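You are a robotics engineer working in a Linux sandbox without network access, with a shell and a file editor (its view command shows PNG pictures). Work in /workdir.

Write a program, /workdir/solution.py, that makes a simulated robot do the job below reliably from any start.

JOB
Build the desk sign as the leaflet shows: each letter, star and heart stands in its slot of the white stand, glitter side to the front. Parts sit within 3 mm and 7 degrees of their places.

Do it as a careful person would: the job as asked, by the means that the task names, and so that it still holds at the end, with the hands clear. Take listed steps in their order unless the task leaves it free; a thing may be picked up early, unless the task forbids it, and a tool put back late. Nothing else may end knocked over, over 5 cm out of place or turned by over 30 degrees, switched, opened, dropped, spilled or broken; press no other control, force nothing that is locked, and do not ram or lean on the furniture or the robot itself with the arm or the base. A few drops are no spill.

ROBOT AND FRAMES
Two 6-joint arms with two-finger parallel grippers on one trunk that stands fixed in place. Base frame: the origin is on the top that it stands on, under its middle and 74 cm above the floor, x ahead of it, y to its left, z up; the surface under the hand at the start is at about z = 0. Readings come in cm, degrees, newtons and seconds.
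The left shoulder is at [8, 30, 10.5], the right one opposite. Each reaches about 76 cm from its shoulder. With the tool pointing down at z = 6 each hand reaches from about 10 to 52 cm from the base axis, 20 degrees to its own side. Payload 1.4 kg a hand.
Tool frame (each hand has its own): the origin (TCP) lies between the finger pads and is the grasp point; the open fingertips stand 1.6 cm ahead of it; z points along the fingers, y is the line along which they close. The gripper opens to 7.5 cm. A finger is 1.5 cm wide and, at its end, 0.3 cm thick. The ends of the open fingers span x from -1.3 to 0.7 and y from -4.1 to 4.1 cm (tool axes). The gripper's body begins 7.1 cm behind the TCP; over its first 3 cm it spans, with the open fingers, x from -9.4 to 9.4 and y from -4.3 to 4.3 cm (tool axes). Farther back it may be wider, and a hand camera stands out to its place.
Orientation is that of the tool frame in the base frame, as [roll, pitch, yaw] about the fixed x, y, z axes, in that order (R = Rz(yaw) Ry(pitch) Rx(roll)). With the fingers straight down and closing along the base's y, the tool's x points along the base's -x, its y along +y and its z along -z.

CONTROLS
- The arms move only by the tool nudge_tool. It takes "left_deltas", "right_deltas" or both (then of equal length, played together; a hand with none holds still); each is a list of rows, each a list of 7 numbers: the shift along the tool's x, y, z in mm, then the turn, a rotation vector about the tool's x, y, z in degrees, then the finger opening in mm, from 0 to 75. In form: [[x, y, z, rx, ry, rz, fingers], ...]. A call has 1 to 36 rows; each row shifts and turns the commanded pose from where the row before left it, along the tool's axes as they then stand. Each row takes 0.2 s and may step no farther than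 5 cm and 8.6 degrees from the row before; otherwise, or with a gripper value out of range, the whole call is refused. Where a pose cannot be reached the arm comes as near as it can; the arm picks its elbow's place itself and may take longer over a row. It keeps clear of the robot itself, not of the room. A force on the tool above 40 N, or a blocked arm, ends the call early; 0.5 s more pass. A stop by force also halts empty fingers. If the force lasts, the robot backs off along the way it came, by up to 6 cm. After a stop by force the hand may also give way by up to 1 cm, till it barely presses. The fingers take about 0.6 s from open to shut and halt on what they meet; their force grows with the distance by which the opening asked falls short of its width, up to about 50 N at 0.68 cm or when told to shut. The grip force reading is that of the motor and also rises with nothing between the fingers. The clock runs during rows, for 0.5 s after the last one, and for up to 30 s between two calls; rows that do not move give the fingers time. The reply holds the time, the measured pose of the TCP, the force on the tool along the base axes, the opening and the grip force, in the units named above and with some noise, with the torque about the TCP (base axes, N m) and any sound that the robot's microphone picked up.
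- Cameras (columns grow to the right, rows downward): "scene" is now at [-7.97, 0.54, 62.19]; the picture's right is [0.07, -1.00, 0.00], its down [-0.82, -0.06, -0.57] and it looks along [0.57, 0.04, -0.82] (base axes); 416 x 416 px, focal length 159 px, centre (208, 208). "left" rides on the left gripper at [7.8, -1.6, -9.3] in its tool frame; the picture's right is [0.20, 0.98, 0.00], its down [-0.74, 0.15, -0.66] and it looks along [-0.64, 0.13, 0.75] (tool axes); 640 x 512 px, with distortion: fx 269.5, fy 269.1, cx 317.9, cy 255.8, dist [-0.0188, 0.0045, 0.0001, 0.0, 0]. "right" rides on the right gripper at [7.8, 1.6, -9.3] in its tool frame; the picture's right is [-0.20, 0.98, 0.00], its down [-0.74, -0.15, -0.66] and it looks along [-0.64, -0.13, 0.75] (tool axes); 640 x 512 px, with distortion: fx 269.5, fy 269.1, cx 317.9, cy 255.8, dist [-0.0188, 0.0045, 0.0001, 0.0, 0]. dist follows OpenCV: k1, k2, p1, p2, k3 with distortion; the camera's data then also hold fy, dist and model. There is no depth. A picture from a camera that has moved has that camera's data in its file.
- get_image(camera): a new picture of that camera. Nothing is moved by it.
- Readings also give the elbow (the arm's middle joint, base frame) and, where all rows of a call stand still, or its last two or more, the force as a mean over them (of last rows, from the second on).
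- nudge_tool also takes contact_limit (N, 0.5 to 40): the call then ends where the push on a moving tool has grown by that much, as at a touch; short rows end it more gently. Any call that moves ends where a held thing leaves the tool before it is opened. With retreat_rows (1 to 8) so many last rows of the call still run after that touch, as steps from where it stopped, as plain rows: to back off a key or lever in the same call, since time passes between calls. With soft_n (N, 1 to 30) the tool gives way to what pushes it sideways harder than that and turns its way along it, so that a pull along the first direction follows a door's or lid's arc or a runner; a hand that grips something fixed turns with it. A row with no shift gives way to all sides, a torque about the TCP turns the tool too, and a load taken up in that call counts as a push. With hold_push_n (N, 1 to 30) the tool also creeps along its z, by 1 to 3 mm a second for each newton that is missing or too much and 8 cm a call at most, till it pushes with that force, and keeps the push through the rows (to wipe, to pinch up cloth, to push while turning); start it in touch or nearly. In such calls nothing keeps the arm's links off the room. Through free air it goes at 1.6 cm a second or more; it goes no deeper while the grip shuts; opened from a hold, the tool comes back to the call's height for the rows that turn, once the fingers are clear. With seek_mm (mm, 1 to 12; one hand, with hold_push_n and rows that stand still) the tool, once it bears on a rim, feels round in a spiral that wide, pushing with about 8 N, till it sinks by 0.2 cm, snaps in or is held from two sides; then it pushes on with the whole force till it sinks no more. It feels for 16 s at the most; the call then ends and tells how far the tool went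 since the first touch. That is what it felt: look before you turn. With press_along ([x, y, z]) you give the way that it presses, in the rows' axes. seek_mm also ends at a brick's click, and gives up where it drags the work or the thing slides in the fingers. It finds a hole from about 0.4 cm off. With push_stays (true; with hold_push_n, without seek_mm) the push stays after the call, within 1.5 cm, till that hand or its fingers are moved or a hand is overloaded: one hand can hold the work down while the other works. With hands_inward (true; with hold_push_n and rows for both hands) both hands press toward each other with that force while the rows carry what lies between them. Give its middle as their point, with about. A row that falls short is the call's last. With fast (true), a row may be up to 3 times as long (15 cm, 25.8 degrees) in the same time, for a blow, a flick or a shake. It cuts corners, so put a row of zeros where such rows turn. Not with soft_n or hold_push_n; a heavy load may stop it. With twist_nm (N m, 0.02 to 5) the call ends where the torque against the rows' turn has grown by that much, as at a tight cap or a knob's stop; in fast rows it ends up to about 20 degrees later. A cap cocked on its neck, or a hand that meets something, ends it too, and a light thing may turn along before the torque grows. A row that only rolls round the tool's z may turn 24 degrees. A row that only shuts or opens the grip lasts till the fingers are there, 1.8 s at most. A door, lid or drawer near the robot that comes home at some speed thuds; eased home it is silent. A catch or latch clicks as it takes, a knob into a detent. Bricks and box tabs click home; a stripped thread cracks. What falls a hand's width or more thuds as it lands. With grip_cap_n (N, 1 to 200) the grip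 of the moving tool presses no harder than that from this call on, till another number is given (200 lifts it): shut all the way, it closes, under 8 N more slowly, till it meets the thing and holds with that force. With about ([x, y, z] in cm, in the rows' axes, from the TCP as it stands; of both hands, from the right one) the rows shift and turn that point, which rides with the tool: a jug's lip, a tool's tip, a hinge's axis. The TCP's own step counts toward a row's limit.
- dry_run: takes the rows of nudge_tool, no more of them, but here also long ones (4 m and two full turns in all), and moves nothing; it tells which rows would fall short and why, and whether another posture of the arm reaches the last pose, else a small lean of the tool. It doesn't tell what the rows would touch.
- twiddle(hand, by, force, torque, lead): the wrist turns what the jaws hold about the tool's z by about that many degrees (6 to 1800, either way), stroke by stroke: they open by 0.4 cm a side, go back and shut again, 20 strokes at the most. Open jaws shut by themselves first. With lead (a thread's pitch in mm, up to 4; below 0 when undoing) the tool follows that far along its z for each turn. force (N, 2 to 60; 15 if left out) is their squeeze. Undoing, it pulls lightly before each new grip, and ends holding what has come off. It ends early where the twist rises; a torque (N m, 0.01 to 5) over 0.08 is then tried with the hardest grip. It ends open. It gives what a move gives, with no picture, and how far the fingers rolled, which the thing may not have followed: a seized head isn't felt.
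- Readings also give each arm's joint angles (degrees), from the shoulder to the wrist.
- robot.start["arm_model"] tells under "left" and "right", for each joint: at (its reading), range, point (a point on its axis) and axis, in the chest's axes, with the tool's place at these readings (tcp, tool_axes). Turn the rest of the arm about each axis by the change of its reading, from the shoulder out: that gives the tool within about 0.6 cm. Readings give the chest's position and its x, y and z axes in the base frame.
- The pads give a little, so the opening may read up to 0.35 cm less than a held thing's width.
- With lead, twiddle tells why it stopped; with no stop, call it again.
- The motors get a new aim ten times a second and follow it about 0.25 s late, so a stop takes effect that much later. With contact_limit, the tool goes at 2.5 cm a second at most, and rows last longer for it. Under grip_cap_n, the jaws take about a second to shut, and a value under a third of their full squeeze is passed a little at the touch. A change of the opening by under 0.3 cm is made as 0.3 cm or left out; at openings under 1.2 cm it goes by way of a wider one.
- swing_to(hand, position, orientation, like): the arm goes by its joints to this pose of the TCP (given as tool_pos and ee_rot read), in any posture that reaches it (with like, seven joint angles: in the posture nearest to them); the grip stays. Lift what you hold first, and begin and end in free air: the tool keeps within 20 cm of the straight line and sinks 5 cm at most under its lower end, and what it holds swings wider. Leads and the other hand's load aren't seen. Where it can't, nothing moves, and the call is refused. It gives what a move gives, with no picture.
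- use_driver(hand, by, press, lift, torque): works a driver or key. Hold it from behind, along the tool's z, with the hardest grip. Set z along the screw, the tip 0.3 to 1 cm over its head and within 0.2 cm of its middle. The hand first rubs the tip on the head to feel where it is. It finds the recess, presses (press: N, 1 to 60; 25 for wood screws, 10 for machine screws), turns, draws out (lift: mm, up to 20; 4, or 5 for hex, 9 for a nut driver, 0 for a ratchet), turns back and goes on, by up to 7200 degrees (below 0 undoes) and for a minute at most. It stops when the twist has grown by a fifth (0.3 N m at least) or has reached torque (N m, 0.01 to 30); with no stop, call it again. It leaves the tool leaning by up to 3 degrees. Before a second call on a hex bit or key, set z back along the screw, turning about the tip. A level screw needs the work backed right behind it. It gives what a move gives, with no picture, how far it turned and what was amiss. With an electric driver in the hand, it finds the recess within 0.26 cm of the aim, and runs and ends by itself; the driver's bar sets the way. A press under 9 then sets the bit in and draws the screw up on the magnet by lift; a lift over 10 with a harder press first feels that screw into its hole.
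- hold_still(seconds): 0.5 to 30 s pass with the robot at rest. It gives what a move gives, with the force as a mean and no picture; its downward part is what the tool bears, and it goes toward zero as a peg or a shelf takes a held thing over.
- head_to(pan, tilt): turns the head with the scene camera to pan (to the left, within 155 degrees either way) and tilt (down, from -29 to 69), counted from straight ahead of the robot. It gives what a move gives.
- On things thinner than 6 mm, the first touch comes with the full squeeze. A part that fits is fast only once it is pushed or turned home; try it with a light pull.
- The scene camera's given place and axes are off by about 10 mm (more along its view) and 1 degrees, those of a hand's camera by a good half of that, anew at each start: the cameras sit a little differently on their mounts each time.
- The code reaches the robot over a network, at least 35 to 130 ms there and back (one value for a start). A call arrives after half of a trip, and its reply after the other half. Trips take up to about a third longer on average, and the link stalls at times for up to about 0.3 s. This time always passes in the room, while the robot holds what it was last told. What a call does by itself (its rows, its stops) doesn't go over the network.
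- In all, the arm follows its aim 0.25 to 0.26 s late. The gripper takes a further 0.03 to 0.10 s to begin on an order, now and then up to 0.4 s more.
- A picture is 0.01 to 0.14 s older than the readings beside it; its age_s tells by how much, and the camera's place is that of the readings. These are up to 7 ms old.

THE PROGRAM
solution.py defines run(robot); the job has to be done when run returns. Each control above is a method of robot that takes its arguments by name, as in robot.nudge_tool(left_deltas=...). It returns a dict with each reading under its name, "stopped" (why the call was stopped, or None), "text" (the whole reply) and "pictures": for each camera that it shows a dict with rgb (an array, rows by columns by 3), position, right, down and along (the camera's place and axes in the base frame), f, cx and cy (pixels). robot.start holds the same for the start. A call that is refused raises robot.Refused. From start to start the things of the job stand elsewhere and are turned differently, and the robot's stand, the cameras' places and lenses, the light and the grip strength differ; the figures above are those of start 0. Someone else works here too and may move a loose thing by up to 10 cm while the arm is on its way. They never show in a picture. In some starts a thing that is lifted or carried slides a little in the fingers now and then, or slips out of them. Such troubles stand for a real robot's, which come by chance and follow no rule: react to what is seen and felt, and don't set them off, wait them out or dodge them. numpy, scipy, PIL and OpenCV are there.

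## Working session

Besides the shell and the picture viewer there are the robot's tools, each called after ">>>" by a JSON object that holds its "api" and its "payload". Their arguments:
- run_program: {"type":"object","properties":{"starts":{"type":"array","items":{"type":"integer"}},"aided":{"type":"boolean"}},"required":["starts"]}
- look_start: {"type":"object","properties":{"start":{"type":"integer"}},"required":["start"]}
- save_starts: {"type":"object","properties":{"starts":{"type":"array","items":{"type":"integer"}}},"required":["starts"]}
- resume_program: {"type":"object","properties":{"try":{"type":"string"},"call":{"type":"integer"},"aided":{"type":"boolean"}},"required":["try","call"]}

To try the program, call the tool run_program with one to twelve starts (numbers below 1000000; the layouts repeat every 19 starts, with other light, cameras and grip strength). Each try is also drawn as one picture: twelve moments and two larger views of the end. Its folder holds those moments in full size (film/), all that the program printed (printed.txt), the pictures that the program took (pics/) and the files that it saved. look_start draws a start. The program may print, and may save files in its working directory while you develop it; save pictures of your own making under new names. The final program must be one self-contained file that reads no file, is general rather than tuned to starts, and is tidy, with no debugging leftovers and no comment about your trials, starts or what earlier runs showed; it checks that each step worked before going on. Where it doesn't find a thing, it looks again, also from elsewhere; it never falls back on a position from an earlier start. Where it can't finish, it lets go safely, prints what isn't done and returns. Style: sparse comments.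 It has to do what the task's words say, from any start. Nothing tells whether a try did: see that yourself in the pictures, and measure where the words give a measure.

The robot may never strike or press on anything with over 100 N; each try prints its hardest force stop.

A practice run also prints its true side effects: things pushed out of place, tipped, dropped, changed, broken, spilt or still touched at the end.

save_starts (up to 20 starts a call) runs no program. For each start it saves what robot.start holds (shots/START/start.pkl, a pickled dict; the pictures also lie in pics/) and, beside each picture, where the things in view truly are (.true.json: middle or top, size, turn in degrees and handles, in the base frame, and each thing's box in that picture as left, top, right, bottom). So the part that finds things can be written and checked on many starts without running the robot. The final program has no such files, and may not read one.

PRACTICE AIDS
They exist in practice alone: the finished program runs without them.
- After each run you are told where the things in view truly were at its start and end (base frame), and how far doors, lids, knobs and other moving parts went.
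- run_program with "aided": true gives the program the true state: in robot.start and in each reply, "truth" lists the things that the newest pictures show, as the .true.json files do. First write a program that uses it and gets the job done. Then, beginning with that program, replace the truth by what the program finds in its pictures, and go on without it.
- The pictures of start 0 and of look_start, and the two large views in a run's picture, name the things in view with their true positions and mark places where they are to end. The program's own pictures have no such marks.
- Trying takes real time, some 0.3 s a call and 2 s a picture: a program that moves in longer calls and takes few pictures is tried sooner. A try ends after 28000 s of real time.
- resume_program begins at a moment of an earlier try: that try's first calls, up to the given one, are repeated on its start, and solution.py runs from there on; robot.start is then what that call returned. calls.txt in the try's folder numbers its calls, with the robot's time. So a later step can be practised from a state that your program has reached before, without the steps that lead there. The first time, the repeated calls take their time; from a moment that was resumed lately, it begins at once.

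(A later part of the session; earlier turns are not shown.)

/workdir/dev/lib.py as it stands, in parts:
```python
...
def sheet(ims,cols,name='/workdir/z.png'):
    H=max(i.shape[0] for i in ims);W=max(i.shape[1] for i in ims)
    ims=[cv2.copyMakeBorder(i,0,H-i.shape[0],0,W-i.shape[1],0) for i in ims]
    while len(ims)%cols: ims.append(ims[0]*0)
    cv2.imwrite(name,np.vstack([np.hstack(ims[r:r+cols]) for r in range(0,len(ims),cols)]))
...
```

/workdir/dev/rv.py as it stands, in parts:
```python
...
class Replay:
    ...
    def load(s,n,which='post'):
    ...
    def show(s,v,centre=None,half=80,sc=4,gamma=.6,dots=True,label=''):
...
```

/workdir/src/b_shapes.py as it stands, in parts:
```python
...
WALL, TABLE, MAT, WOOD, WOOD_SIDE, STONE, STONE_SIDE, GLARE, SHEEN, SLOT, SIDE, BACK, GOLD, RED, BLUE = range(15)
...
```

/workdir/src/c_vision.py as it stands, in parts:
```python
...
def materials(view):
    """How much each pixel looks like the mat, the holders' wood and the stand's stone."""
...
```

>>> {"api": "run_program", "payload": {"starts": [8,0,11,9], "aided": true}}

```text
start 8: the program ran to its end; ended at 604 s after 299 calls; force stops 0; side effects: none; picture: runs/014_start8/film.png
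truly, at the start (base frame, cm): sign stand middle [27.0, -0.8, 3.9], turned -90.0 degrees; standing star middle [24.0, -26.7, 4.1], turned -90.0 degrees; standing v letter middle [33.0, -30.3, 4.0], turned -90.0 degrees; standing o letter middle [24.0, -33.9, 4.2], turned -90.0 degrees; standing t letter middle [24.0, 25.1, 4.0], turned 90.0 degrees; standing e letter middle [33.0, 35.5, 4.0], turned -90.0 degrees; standing star middle [33.0, 28.7, 4.1], turned -90.0 degrees; standing u letter middle [33.0, 21.9, 4.1], turned 90.0 degrees; standing s letter middle [33.0, -23.5, 4.1], turned 90.0 degrees; standing a letter middle [24.0, 32.3, 4.1], turned -90.0 degrees; standing heart middle [33.0, -37.1, 3.9], turned -90.0 degrees; letter holder middle [28.5, 28.7, 1.7], turned -90.0 degrees; letter holder middle [28.5, -30.3, 1.7], turned -90.0 degrees; work board middle [34.0, -0.8, 0.4], turned -90.0 degrees; sign leaflet middle [62.9, -2.1, 13.3], turned -90.0 degrees
truly, at the end (base frame, cm): sign stand middle [27.0, -0.8, 3.9], turned -90.0 degrees; standing star middle [29.4, 12.2, 8.6], turned -90.0 degrees; standing v letter middle [29.4, 7.0, 8.5], turned -90.0 degrees; standing o letter middle [29.4, 1.8, 8.7], turned -90.0 degrees; standing t letter middle [29.4, -3.4, 8.5], turned -90.0 degrees; standing e letter middle [29.4, -8.6, 8.5], turned -90.0 degrees; standing star middle [29.4, -13.8, 8.6], turned -90.0 degrees; standing u letter middle [24.3, 7.0, 4.6], turned -90.0 degrees; standing s letter middle [24.3, 1.8, 4.6], turned -89.0 degrees; standing a letter middle [24.3, -3.4, 4.6], turned -90.0 degrees; standing heart middle [24.3, -8.6, 4.4], turned -90.0 degrees; letter holder middle [28.6, 28.7, 1.7], turned -90.0 degrees; letter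 holder middle [28.5, -30.3, 1.7], turned -90.0 degrees; work board middle [34.0, -0.8, 0.4], turned -90.0 degrees
[299] real 714 cpu 39 {'survey': 1, 'pick': 10, 'land': 17, 'inspect': 2}

start 0: the program ran to its end; ended at 27 s after 14 calls; force stops 0; side effects: none; picture: runs/014_start0/film.png
truly, at the start (base frame, cm): sign stand middle [32.0, 4.2, 3.9], turned -90.0 degrees; standing star middle [29.0, -21.7, 4.1], turned -90.0 degrees; standing v letter middle [38.0, -25.3, 4.0], turned -90.0 degrees; standing o letter middle [29.0, -28.9, 4.2], turned -90.0 degrees; standing t letter middle [29.0, 30.1, 4.0], turned 90.0 degrees; standing e letter middle [38.0, 40.5, 4.0], turned -90.0 degrees; standing star middle [38.0, 33.7, 4.1], turned -90.0 degrees; standing u letter middle [38.0, 26.9, 4.1], turned 90.0 degrees; standing s letter middle [38.0, -18.5, 4.1], turned 90.0 degrees; standing a letter middle [29.0, 37.3, 4.1], turned -90.0 degrees; standing heart middle [38.0, -32.1, 3.9], turned -90.0 degrees; letter holder middle [33.5, 33.7, 1.7], turned -90.0 degrees; letter holder middle [33.5, -25.3, 1.7], turned -90.0 degrees; work board middle [39.0, 4.2, 0.4], turned -90.0 degrees; sign leaflet middle [67.8, 0.7, 13.3], turned -90.0 degrees
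truly, at the end (base frame, cm): sign stand middle [32.0, 4.2, 3.9], turned -90.0 degrees; standing star middle [29.0, -21.7, 4.1], turned -90.0 degrees; standing v letter middle [38.0, -25.3, 4.0], turned -90.0 degrees; standing o letter middle [29.0, -28.9, 4.2], turned -90.0 degrees; standing t letter middle [29.0, 30.1, 4.0], turned 90.0 degrees; standing e letter middle [38.0, 40.5, 4.0], turned -90.0 degrees; standing star middle [38.0, 33.7, 4.1], turned -90.0 degrees; standing u letter middle [38.0, 26.9, 4.1], turned 90.0 degrees; standing s letter middle [38.0, -18.5, 4.1], turned 90.0 degrees; standing a letter middle [29.0, 37.3, 4.1], turned -90.0 degrees; standing heart middle [38.0, -32.1, 3.9], turned -90.0 degrees; letter holder middle [33.5, 33.7, 1.7], turned -90.0 degrees; letter holder middle [33.5, -25.3, 1.7], turned -90.0 degrees; work board middle [39.0, 4.2, 0.4], turned -90.0 degrees
[14] ([np.mean(costs[spot], 0) for spot in spots])
                      ~~~~~~~^^^^^^^^^^^^^^^^
    return _methods._mean(a, axis=axis, dtype=dtype,
           ~~~~~~~~~~~~~~^^^^^^^^^^^^^^^^^^^^^^^^^^^
                          out=out, **kwargs)
                          ^^^^^^^^^^^^^^^^^^
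    ret = ret / rcount
          ~~~~^~~~~~~~
TypeError: unsupported operand type(s) for /: 'NoneType' and 'int'

[14] real 27 cpu 8 {'survey': 1}

start 11: the program ran to its end; ended at 30 s after 15 calls; force stops 0; side effects: none; picture: runs/014_start11/film.png
truly, at the start (base frame, cm): sign stand middle [35.6, 9.6, 3.9], turned 95.0 degrees; standing star middle [29.0, -16.7, 4.1], turned -90.0 degrees; standing v letter middle [38.0, -20.3, 4.0], turned -90.0 degrees; standing o letter middle [29.0, -23.9, 4.2], turned -90.0 degrees; standing t letter middle [29.0, 35.1, 4.0], turned 90.0 degrees; standing e letter middle [38.0, 45.5, 4.0], turned -90.0 degrees; standing star middle [38.0, 38.7, 4.1], turned -90.0 degrees; standing u letter middle [38.0, 31.9, 4.1], turned 90.0 degrees; standing s letter middle [38.0, -13.5, 4.1], turned 90.0 degrees; standing a letter middle [29.0, 42.3, 4.1], turned -90.0 degrees; standing heart middle [38.0, -27.1, 3.9], turned -90.0 degrees; letter holder middle [33.5, 38.7, 1.7], turned -90.0 degrees; letter holder middle [33.5, -20.3, 1.7], turned -90.0 degrees; work board middle [39.0, 9.2, 0.4], turned -90.0 degrees; sign leaflet middle [67.5, 9.3, 13.3], turned -90.0 degrees
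truly, at the end (base frame, cm): sign stand middle [35.6, 9.6, 3.9], turned 95.0 degrees; standing star middle [29.0, -16.7, 4.1], turned -90.0 degrees; standing v letter middle [38.0, -20.3, 4.0], turned -90.0 degrees; standing o letter middle [29.0, -23.9, 4.2], turned -90.0 degrees; standing t letter middle [29.0, 35.1, 4.0], turned 90.0 degrees; standing e letter middle [38.0, 45.5, 4.0], turned -90.0 degrees; standing star middle [38.0, 38.7, 4.1], turned -90.0 degrees; standing u letter middle [38.0, 31.9, 4.1], turned 90.0 degrees; standing s letter middle [38.0, -13.5, 4.1], turned 90.0 degrees; standing a letter middle [29.0, 42.3, 4.1], turned -90.0 degrees; standing heart middle [38.0, -27.1, 3.9], turned -90.0 degrees; letter holder middle [33.5, 38.7, 1.7], turned -90.0 degrees; work board middle [39.0, 9.2, 0.4], turned -90.0 degrees; letter holder middle [33.5, -20.3, 1.7], turned -90.0 degrees; sign leaflet middle [67.5, 9.3, 13.3], turned -90.0 degrees
[5] Looking again: the holder was not found.
[15] ([np.mean(costs[spot], 0) for spot in spots])
                      ~~~~~~~^^^^^^^^^^^^^^^^
    return _methods._mean(a, axis=axis, dtype=dtype,
           ~~~~~~~~~~~~~~^^^^^^^^^^^^^^^^^^^^^^^^^^^
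                          out=out, **kwargs)
                          ^^^^^^^^^^^^^^^^^^
    ret = ret / rcount
          ~~~~^~~~~~~~
TypeError: unsupported operand type(s) for /: 'NoneType' and 'int'

[15] real 31 cpu 8 {'survey': 2}

start 9: the program ran to its end; ended at 30 s after 14 calls; force stops 0; side effects: none; picture: runs/014_start9/film.png
truly, at the start (base frame, cm): sign stand middle [33.8, 19.1, 3.9], turned 150.0 degrees; standing star middle [29.0, -6.7, 4.1], turned -90.0 degrees; standing v letter middle [38.0, -10.3, 4.0], turned -90.0 degrees; standing o letter middle [29.0, -13.9, 4.2], turned -90.0 degrees; standing t letter middle [29.0, 45.1, 4.0], turned 90.0 degrees; standing e letter middle [38.0, 55.5, 4.0], turned -90.0 degrees; standing star middle [38.0, 48.7, 4.1], turned -90.0 degrees; standing u letter middle [38.0, 41.9, 4.1], turned 90.0 degrees; standing s letter middle [38.0, -3.5, 4.1], turned 90.0 degrees; standing a letter middle [29.0, 52.3, 4.1], turned -90.0 degrees; standing heart middle [38.0, -17.1, 3.9], turned -90.0 degrees; letter holder middle [33.5, 48.7, 1.7], turned -90.0 degrees; letter holder middle [33.5, -10.3, 1.7], turned -90.0 degrees; work board middle [39.0, 19.2, 0.4], turned -90.0 degrees
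truly, at the end (base frame, cm): sign stand middle [33.8, 19.1, 3.9], turned 150.0 degrees; standing star middle [29.0, -6.7, 4.1], turned -90.0 degrees; standing v letter middle [38.0, -10.3, 4.0], turned -90.0 degrees; standing o letter middle [29.0, -13.9, 4.2], turned -90.0 degrees; standing t letter middle [29.0, 45.1, 4.0], turned 90.0 degrees; standing e letter middle [38.0, 55.5, 4.0], turned -90.0 degrees; standing star middle [38.0, 48.7, 4.1], turned -90.0 degrees; standing u letter middle [38.0, 41.9, 4.1], turned 90.0 degrees; standing s letter middle [38.0, -3.5, 4.1], turned 90.0 degrees; standing a letter middle [29.0, 52.3, 4.1], turned -90.0 degrees; standing heart middle [38.0, -17.1, 3.9], turned -90.0 degrees; letter holder middle [33.5, 48.7, 1.7], turned -90.0 degrees; letter holder middle [33.5, -10.3, 1.7], turned -90.0 degrees; work board middle [39.0, 19.2, 0.4], turned -90.0 degrees
[14] ([np.mean(costs[spot], 0) for spot in spots])
                      ~~~~~~~^^^^^^^^^^^^^^^^
    return _methods._mean(a, axis=axis, dtype=dtype,
           ~~~~~~~~~~~~~~^^^^^^^^^^^^^^^^^^^^^^^^^^^
                          out=out, **kwargs)
                          ^^^^^^^^^^^^^^^^^^
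    ret = ret / rcount
          ~~~~^~~~~~~~
TypeError: unsupported operand type(s) for /: 'NoneType' and 'int'

[14] real 30 cpu 8 {'survey': 1}
```

```bash
cd /workdir; grep -v 'foot\|settled' runs/014_start8/log.txt | cut -c1-170 | sed -n 8,125p
```

```text
[5]   v000 scene sta:245/1.00 hol:26/0.86 hol:35/0.78 boa:59/0.96 
[7]   v001 left sta:41/1.00 hol:50/1.00 boa:23/1.00 
[9]   v002 left sta:29/1.00 hol:53/0.95 boa:21/1.00 
[12]   v003 right sta:41/1.00 hol:47/1.00 boa:23/1.00 
[14]   v004 right sta:34/1.00 hol:53/0.99 boa:22/1.00 
[14] identified [('red star', 18, 0), ('V', 16, 0), ('O', 19, 0), ('T', 14, 1), ('E', 10, 0), ('blue star', 11, 0), ('U', 12, 1), ('S', 15, 1), ('A', 13, 0), ('heart', 17
 [[0.4  0.32 0.3  0.34 0.38 0.42 0.3  0.34 0.19 0.28 0.4  0.32 0.33 0.37 0.24 0.3  0.31 0.32 0.45 0.37]
 [0.33 0.31 0.44 0.41 0.54 0.5  0.46 0.44 0.43 0.39 0.2  0.31 0.45 0.42 0.43 0.4  0.4  0.37 0.47 0.44]
 [0.44 0.33 0.37 0.25 0.42 0.29 0.44 0.38 0.43 0.31 0.44 0.33 0.31 0.17 0.41 0.28 0.46 0.35 0.45 0.29]
 [0.41 0.34 0.39 0.41 0.39 0.38 0.37 0.38 0.32 0.33 0.41 0.34 0.38 0.39 0.3  0.32 0.17 0.28 0.48 0.38]
 [0.37 0.28 0.35 0.26 0.42 0.33 0.26 0.15 0.33 0.24 0.37 0.28 0.36 0.27 0.35 0.25 0.39 0.3  0.42 0.28]
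 [0.43 0.26 0.41 0.29 0.45 0.31 0.4  0.29 0.35 0.19 0.43 0.26 0.42 0.3  0.32 0.15 0.38 0.23 0.46 0.26]
 [0.41 0.35 0.2  0.28 0.44 0.46 0.35 0.39 0.35 0.38 0.41 0.35 0.29 0.33 0.38 0.4  0.39 0.41 0.48 0.42]
 [0.31 0.39 0.45 0.43 0.48 0.45 0.49 0.47 0.47 0.44 0.42 0.39 0.46 0.44 0.45 0.41 0.46 0.43 0.26 0.39]
 [0.22 0.3  0.44 0.4  0.47 0.4  0.46 0.41 0.43 0.39 0.32 0.3  0.45 0.41 0.42 0.37 0.4  0.37 0.36 0.39]
 [0.47 0.39 0.41 0.41 0.19 0.33 0.38 0.4  0.34 0.37 0.47 0.39 0.34 0.4  0.29 0.35 0.4  0.38 0.46 0.36]]
[14] PICK V right 1 20 from 16 t=31
[16]   v005 right sta:63/1.00 hol:27/0.96 hol:40/0.90 boa:30/1.00 
[18]   v006 right sta:46/0.56 hol:34/0.99 hol:49/1.00 boa:26/1.00 
[21]   v007 right sta:42/0.78 hol:21/0.98 hol:38/0.83 boa:16/0.97 !E:14/0.07 !blu:16/0.37 
[23]   v008 right sta:32/1.00 hol:29/0.97 boa:21/1.00 V:9/0.56 | grip d [-0.13 -0.6   0.04  0.09] sd [0.46 0.26 0.56] 
[25]   v009 right sta:38/0.99 hol:46/0.84 boa:23/1.00 V:13/0.71 | grip d [ 0.12  1.17  0.03 -0.04] sd [0.57 0.33 0.7 ]  true [-0.16 -0.12 -1.28] tilt 1/1
[25] PLACE V 1 0
[27]   v010 right sta:90/0.98 hol:50/0.86 boa:24/1.00 V:17/0.91 | grip d [ 0.21  0.02 -0.04 -0.05] sd [0.44 0.32 0.7 ]  true [ 0.53  1.32 -0.67] tilt 3/1
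[29]   v011 right sta:85/0.95 hol:33/0.93 boa:25/0.96 V:12/0.68 | grip d [ 0.01  0.01 -0.01  0.02] sd [0.46 0.33 0.71]  true [ 0.43  0.95 -0.57] tilt 3/1
[37]   v012 right sta:78/0.97 hol:63/0.92 boa:24/1.00 
[37]   seated [-0.6   0.1  -0.57  0.28 -0.13  0.63]
[37] PICK O right 1 15 from 19 t=83
[39]   v013 right sta:183/0.98 hol:18/0.96 hol:107/0.75 boa:23/1.00 
[41]   v014 right sta:168/0.99 hol:29/1.00 hol:97/0.69 boa:22/1.00 
[44]   v015 right sta:91/1.00 hol:32/0.95 hol:74/0.63 boa:19/0.92 
[46]   v016 right hol:84/0.92 boa:24/0.86 O:12/0.83 | grip d [0.87 0.2  0.08 0.03] sd [0.37 0.26 0.48] 
[48]   v017 right hol:95/0.93 boa:24/0.98 O:12/0.69 | grip d [ 0.01  0.14 -0.02  0.04] sd [0.5  0.34 0.64]  true [-1.13  0.47 -0.82] tilt 1/1
[48] PLACE O 2 0
[50]   v018 right sta:119/0.97 hol:35/0.92 boa:27/1.00 O:17/0.71 | grip d [-0.05 -0.   -0.04  0.06] sd [0.47 0.34 0.64]  true [-0.04  0.66 -0.87] tilt 1/1
[52]   v019 right sta:112/0.99 hol:18/1.00 boa:25/1.00 O:12/0.88 | grip d [-0.01 -0.02 -0.04  0.05] sd [0.48 0.35 0.65]  true [-0.12  0.36 -0.57] tilt 2/1
[57]   v020 right sta:112/0.98 hol:19/1.00 boa:25/1.00 O:14/0.89 | grip d [-0.04  0.05 -0.14  0.17] sd [0.72 0.44 0.99]  true [ 0.   -0.11 -0.55] tilt 0/1
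[62]   v021 right sta:113/0.98 hol:18/0.95 boa:25/1.00 O:16/0.86 | grip d [ 0.03 -0.11 -0.08  0.07] sd [0.85 0.5  1.19]  true [-0.15  0.55 -1.05] tilt 0/1
[70]   v022 right sta:96/0.98 hol:44/0.86 boa:24/1.00 
[70]   seated [-0.28  0.08  0.18  0.55 -0.71  0.38]
[70] PICK T left 0 15 from 14 t=163
[73]   v023 left hol:69/0.96 boa:15/1.00 
[75]   v024 left hol:59/0.91 boa:11/1.00 
[78]   v025 left hol:51/0.87 boa:9/1.00 
[80]   v026 left hol:51/0.77 boa:8/0.95 T:14/0.86 | grip d [-0.07  0.18  0.15  0.43] sd [0.4  0.28 0.53] 
[82]   v027 left hol:63/0.95 boa:8/1.00 T:12/0.62 | grip d [ 0.09 -0.65 -0.01 -0.07] sd [0.52 0.35 0.67]  true [-1.84 -0.28 -0.01] tilt 1/0
[82] PLACE T 3 0
[85]   v028 left sta:115/0.98 hol:37/0.91 boa:26/1.00 T:15/0.80 | grip d [ 0.45  0.02  0.16 -0.36] sd [0.46 0.36 0.66]  true [-0.31 -0.14  0.57] tilt 1/1
[87]   v029 left sta:84/0.97 hol:29/0.90 boa:24/1.00 T:11/0.79 | grip d [ 0.08  0.    0.01 -0.07] sd [0.46 0.36 0.66]  true [-0.69  0.02 -0.33] tilt 1/1
[93]   v030 left sta:84/1.00 hol:20/0.90 boa:24/1.00 T:10/0.61 | grip d [-0.03 -0.04 -0.05  0.02] sd [0.74 0.47 1.03]  true [-0.95 -0.08 -0.07] tilt 1/0
[101]   v031 left sta:93/0.97 hol:46/0.91 boa:23/1.00 
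[101]   seated [-0.05 -0.06 -0.18  0.21 -0.17  0.24]
[101] PICK E left 0 20 from 10 t=244
[103]   v032 left sta:17/1.00 hol:96/0.96 hol:14/0.93 boa:39/1.00 
[105]   v033 left hol:92/0.92 hol:26/0.96 boa:37/1.00 
[108]   v034 left hol:80/0.84 hol:12/0.92 boa:29/1.00 
[110]   v035 left sta:27/0.99 hol:72/0.88 boa:35/1.00 E:13/0.85 | grip d [-0.33  0.14  0.   -0.09] sd [0.41 0.27 0.51] 
[112]   v036 left sta:24/1.00 hol:85/0.92 boa:39/1.00 E:13/0.70 | grip d [-0.07  0.16  0.02  0.  ] sd [0.53 0.33 0.66]  true [-0.74 -0.07 -0.1 ] tilt 2/1
[112] PLACE E 4 0
[114]   v037 left sta:74/0.99 hol:42/0.93 boa:24/0.98 E:13/0.77 | grip d [ 0.28 -0.02  0.03 -0.25] sd [0.45 0.33 0.62]  true [-1.75  0.5   0.29] tilt 0/1
[116]   v038 left sta:59/0.98 hol:39/0.87 boa:23/1.00 E:7/0.69 | grip d [ 0.01 -0.02 -0.01 -0.03] sd [0.46 0.34 0.63]  true [-0.94 -0.07  0.06] tilt 2/1
[124]   v039 left sta:55/0.97 hol:65/0.91 boa:23/1.00 
[124]   seated [ 0.31  0.23 -0.36  0.62  0.1  -0.69]
[124] PICK red star right 1 25 from 18 t=296
[127]   v040 right sta:122/0.94 hol:48/0.96 hol:63/0.91 boa:25/1.00 
[129]   v041 right sta:106/0.98 hol:40/0.99 hol:74/0.87 boa:21/1.00 
[132]   v042 right sta:84/0.97 hol:27/0.47 hol:76/0.69 boa:14/0.71 
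[134]   v043 right hol:86/0.75 boa:22/0.78 red:16/0.71 | grip d [0.39 0.28 0.04 0.04] sd [0.41 0.25 0.47] 
[136]   v044 right sta:4/0.86 hol:93/0.77 boa:25/1.00 red:15/0.63 | grip d [ 0.02  0.24 -0.01  0.02] sd [0.53 0.32 0.63]  true [-0.76  0.33 -0.8 ] tilt 1/1
[136] PLACE red star 0 0
[138]   v045 right sta:24/0.85 hol:67/0.94 boa:22/1.00 red:14/0.59 | grip d [-0.3   0.04  0.14  0.2 ] sd [0.47 0.31 0.62]  true [ 0.07 -0.23 -1.72] tilt 3/3
[140]   v046 right sta:30/0.88 hol:60/0.97 boa:22/1.00 red:13/0.56 | grip d [-0.07 -0.03 -0.    0.05] sd [0.47 0.32 0.63]  true [-0.12  0.23 -1.11] tilt 1/1
[144]   v047 right sta:31/0.94 hol:58/0.98 boa:22/1.00 red:10/0.41 | grip d [-0.    0.09  0.01 -0.02] sd [0.77 0.45 1.03]  true [ 0.09 -0.18 -1.52] tilt 1/1
[151]   v048 right sta:21/0.75 hol:76/0.99 boa:21/1.00 
[151]   seated [-0.11  0.38 -0.41  0.37 -0.   -0.58]
[151] PICK blue star left 0 30 from 11 t=367
[154]   v049 left sta:102/1.00 hol:61/0.97 hol:21/0.95 boa:34/1.00 
[156]   v050 left sta:48/0.98 hol:75/0.93 hol:22/0.98 boa:32/1.00 
[159]   v051 left sta:13/0.93 hol:85/0.85 hol:7/0.87 boa:23/1.00 
[161]   v052 left sta:29/0.98 hol:79/0.85 boa:28/1.00 blu:13/0.62 | grip d [-0.41  0.19 -0.11 -0.31] sd [0.42 0.25 0.48] 
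[163]   v053 left sta:42/0.93 hol:91/0.85 boa:30/1.00 blu:15/0.69 | grip d [ 0.01  0.14 -0.05 -0.01] sd [0.54 0.33 0.64]  true [-0.68  0.15 -0.84] tilt 1/0
[163] PLACE blue star 5 0
[165]   v054 left sta:21/1.00 hol:83/0.97 boa:21/1.00 blu:15/0.65 | grip d [ 0.09 -0.03  0.04 -0.04] sd [0.48 0.31 0.64]  true [-1.03  0.52 -1.03] tilt 1/1
[167]   v055 left sta:34/0.87 hol:78/0.96 boa:20/1.00 blu:6/0.39 | grip d [ 0.01  0.03 -0.    0.01] sd [0.5  0.33 0.65]  true [-1.48  0.28 -0.87] tilt 1/1
[167] INSPECT True
[169]   v056 right sta:164/0.95 hol:24/1.00 hol:118/0.91 boa:18/0.84 blu:40/0.98 | grip d [-1.15  0.06 -0.06  1.09] sd [0.43 0.38 0.45]  true [-0.88  0.21 -0.84] tilt 1/2
[170]   v057 left sta:33/0.94 hol:79/0.96 boa:21/1.00 blu:8/0.49 | grip d [-0.02 -0.01 -0.    0.  ] sd [0.41 0.35 0.44]  true [-0.79  0.42 -0.81] tilt 1/2
[173]   v058 left sta:25/0.78 hol:79/0.98 boa:21/1.00 blu:5/0.28 | grip d [-0.01 -0.04  0.03 -0.  ] sd [0.43 0.36 0.47]  true [-0.62  0.09 -1.02] tilt 1/1
[181]   v059 left sta:10/0.58 hol:99/0.95 boa:21/1.00 
[181]   seated [-0.32  0.37 -0.45 -0.02 -0.5  -0.18]
[181] PICK U left 0 15 from 12 t=444
[184]   v060 left sta:4/0.60 hol:129/0.99 boa:18/0.91 
[186]   v061 left sta:6/0.30 hol:112/0.94 boa:17/0.98 
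[190]   v062 left sta:9/0.33 hol:88/0.93 boa:12/1.00 
[192]   v063 left sta:9/0.28 hol:59/0.93 boa:14/1.00 U:14/0.43 !red:21/0.35 | grip d [-0.   -0.27  0.03  0.12] sd [0.44 0.28 0.52] 
[194]   v064 left sta:7/0.18 hol:87/0.96 boa:14/1.00 U:13/0.82 | grip d [ 0.2  -0.26  0.14  0.05] sd [0.53 0.34 0.67]  true [0.47 0.86 0.4 ] tilt 0/1
[194] PLACE U 6 0
[197]   v065 left sta:96/0.92 hol:5/0.00 boa:26/1.00 U:14/0.57 | grip d [ 0.32  0.14  0.08 -0.09] sd [0.5  0.35 0.67]  true [-0.2   0.81 -0.55] tilt 2/1
[199]   v066 left sta:44/0.82 boa:21/1.00 U:12/0.64 | grip d [0.09 0.   0.09 0.02] sd [0.5  0.34 0.69]  true [ 0.33  0.07 -0.13] tilt 1/0
[199] INSPECT True
[201]   v067 right sta:140/0.97 hol:101/0.97 boa:22/0.98 U:25/0.86 | grip d [-0.36 -0.01  0.41  0.76] sd [0.64 0.46 0.89]  true [ 0.35  0.11 -0.58] tilt 1/1
[202]   v068 left sta:43/0.85 boa:18/1.00 U:13/0.76 | grip d [ 0.19 -0.05  0.09 -0.15] sd [0.45 0.36 0.84]  true [ 0.49  0.37 -0.5 ] tilt 1/1
[205]   v069 left sta:43/0.82 boa:21/1.00 U:13/0.71 | grip d [ 0.14 -0.    0.04 -0.09] sd [0.43 0.35 0.83]  true [ 0.33  0.79 -0.1 ] tilt 1/0
[212]   v070 left sta:42/0.84 boa:17/1.00 
[212]   seated [ 0.44 -0.   -0.16  0.02 -0.13 -0.74]
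[212] PICK S right 1 15 from 15 t=505
[215]   v071 right sta:4/0.55 hol:141/0.97 boa:18/1.00 
[217]   v072 right sta:6/0.69 hol:122/0.96 boa:17/1.00 
[220]   v073 right sta:9/0.75 hol:75/0.96 boa:12/1.00 !blu:16/0.28 
[222]   v074 right sta:8/0.76 hol:79/0.93 boa:14/1.00 S:16/0.81 !blu:15/0.11 | grip d [ 0.22  0.01 -0.07  0.33] sd [0.38 0.26 0.49] 
[224]   v075 right sta:9/0.79 hol:99/0.94 boa:14/1.00 S:15/0.84 | grip d [-0.12  0.04 -0.11  0.25] sd [0.45 0.31 0.59]  true [0.5  1.33 0.14] tilt 1/1
[224] PLACE S 7 0
[227]   v076 right sta:70/0.92 hol:15/1.00 boa:24/1.00 S:12/0.81 | grip d [-0.06  0.01  0.1   0.08] sd [0.39 0.3  0.53]  true [ 0.32  0.5  -1.02] tilt 1/1
[229]   v077 right sta:64/0.79 boa:21/1.00 S:15/0.79 | grip d [-0.02  0.01  0.05  0.01] sd [0.38 0.3  0.52]  true [ 0.56  0.47 -0.35] tilt 1/1
[234]   v078 right sta:55/0.56 boa:10/1.00 S:14/0.72 | grip d [-0.04  0.11 -0.   -0.01] sd [0.55 0.4  0.82]  true [ 0.83 -0.15  0.11] tilt 1/1
[242]   v079 right sta:53/0.69 hol:18/1.00 boa:19/1.00 
[242]   seated [-0.24  0.1  -0.03  0.47 -0.3   0.9 ]
[242] PICK A left 0 15 from 13 t=581
```

```bash
cd /workdir && for s in 0 11 9; do grep -v '^ \|^Type' runs/014_start$s/log.txt | cut -c1-150; done; cd dev; python - <<'EOF'
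from rv import *
ims=[]
for s,ns in ((0,(2,4)),(11,(3,5)),(9,(2,4))):
    r=Replay(f'/workdir/runs/014_start{s}')
    for n in ns:
        v=r.load(n);im=r.show(v,None,sc=1,label=f'{s}:{n}');m=(v.blocked>0)[::-1,::-1];im[m]=im[m]*.6+(0,0,60);ims.append(im[90:])
sheet(ims,2)
EOF
```

```text
[0] SURVEY [False, False, False]
[5]   v000 scene boa:68/0.97 
[5]   v000 scene sta:175/1.00 boa:68/0.97 
[5]   v000 scene boa:68/0.97 !sta:92/0.36 
[5]   v000 scene sta:174/1.00 hol:30/0.88 boa:63/0.98 
[5]   v000 scene sta:175/1.00 hol:33/0.85 boa:64/0.98 
[5]   v000 scene sta:175/1.00 hol:33/0.87 hol:23/0.84 boa:58/1.00 
[5]   v000 scene sta:175/1.00 hol:33/0.93 hol:28/0.62 boa:59/1.00 
[7]   v001 right sta:89/1.00 hol:52/1.00 boa:29/1.00 
[9]   v002 right sta:40/1.00 hol:53/0.98 boa:22/1.00 
[12]   v003 left sta:88/1.00 hol:53/1.00 boa:32/1.00 
[14]   v004 left sta:34/1.00 hol:53/0.97 boa:23/1.00 
[14] PRINT ([np.mean(costs[spot], 0) for spot in spots])

[14] PRINT real 27 cpu 8 {'survey': 1}
[0] SURVEY [False, False, False]
[5]   v000 scene boa:68/0.95 
[5]   v000 scene sta:245/0.48 boa:68/0.96 
[5]   v000 scene sta:152/0.95 boa:67/0.97 
[5]   v000 scene sta:153/0.99 hol:39/0.98 boa:65/0.95 
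[5]   v000 scene sta:153/0.96 hol:42/0.80 boa:64/0.96 
[5]   v000 scene sta:153/0.99 hol:41/0.98 hol:37/0.48 boa:65/0.95 
[5]   v000 scene sta:153/0.99 hol:41/0.98 boa:65/0.95 !hol:32/0.39 
[5] PRINT Looking again: the holder was not found.
[5] SURVEY [False, False, False]
[6]   v001 scene sta:153/0.99 hol:42/0.99 hol:32/0.56 boa:65/0.96 
[6]   v001 scene sta:153/0.99 hol:42/0.99 hol:30/0.44 boa:65/0.96 
[8]   v002 right sta:49/1.00 hol:52/1.00 boa:27/0.98 
[10]   v003 right sta:28/1.00 hol:53/0.96 boa:21/1.00 
[13]   v004 left hol:51/0.50 boa:18/0.86 
[15]   v005 left hol:49/0.50 boa:18/0.90 
[15] PRINT ([np.mean(costs[spot], 0) for spot in spots])

[15] PRINT real 31 cpu 8 {'survey': 2}
[0] SURVEY [False, False, False]
[5]   v000 scene boa:55/0.91 
[5]   v000 scene boa:50/0.95 !sta:192/0.16 
[5]   v000 scene sta:135/1.00 boa:51/0.96 
[5]   v000 scene sta:133/1.00 hol:45/0.98 boa:47/0.96 
[5]   v000 scene sta:133/1.00 hol:52/0.86 boa:49/0.96 
[5]   v000 scene sta:133/1.00 hol:46/0.95 hol:23/0.84 boa:46/1.00 
[5]   v000 scene sta:134/1.00 hol:46/0.96 hol:28/0.81 boa:46/1.00 
[7]   v001 right sta:49/0.98 hol:53/0.99 boa:21/0.99 
[9]   v002 right sta:43/0.96 hol:53/0.96 boa:18/0.99 
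[12]   v003 left sta:43/1.00 hol:52/0.99 boa:24/0.91 
[14]   v004 left hol:53/0.99 boa:20/1.00 
[14] PRINT ([np.mean(costs[spot], 0) for spot in spots])

[14] PRINT real 30 cpu 8 {'survey': 1}
```

View /workdir/z.png

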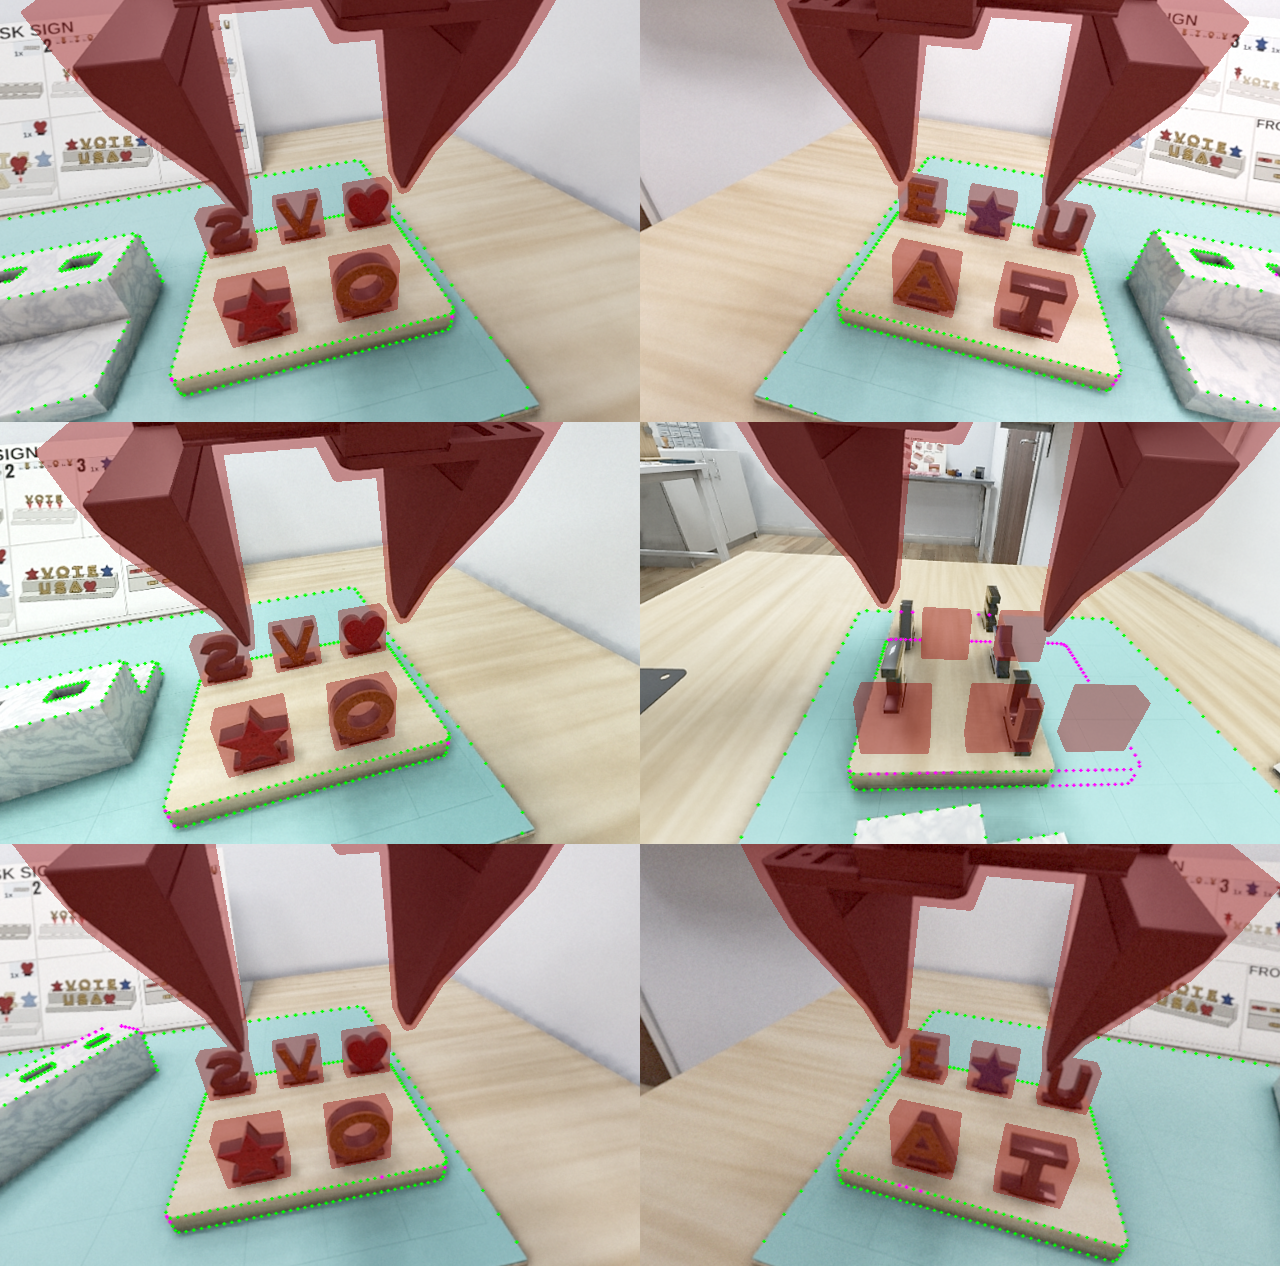

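```bash
cd /workdir/dev; python - <<'EOF'
from rv import *
ims=[]
for s,ns in ((11,(1,)),(9,(0,))):
    r=Replay(f'/workdir/runs/014_start{s}')
    for n in ns:
        v=r.load(n);im=r.show(v,None,sc=3,gamma=1,label=f'{s}:{n}');m=cv2.resize(v.blocked,None,fx=3,fy=3)>0;im[m]=im[m]*.7+(0,0,40);ims.append(im[250:750])
        mp=materials(v)
        ims.append(cv2.resize((np.dstack([mp[MAT],mp[STONE],mp[WOOD]])*255).astype(np.uint8),None,fx=3,fy=3,interpolation=0)[370:620])
cv2.imwrite('../z.png',np.vstack(ims))
EOF
```

```text
(no output)
```

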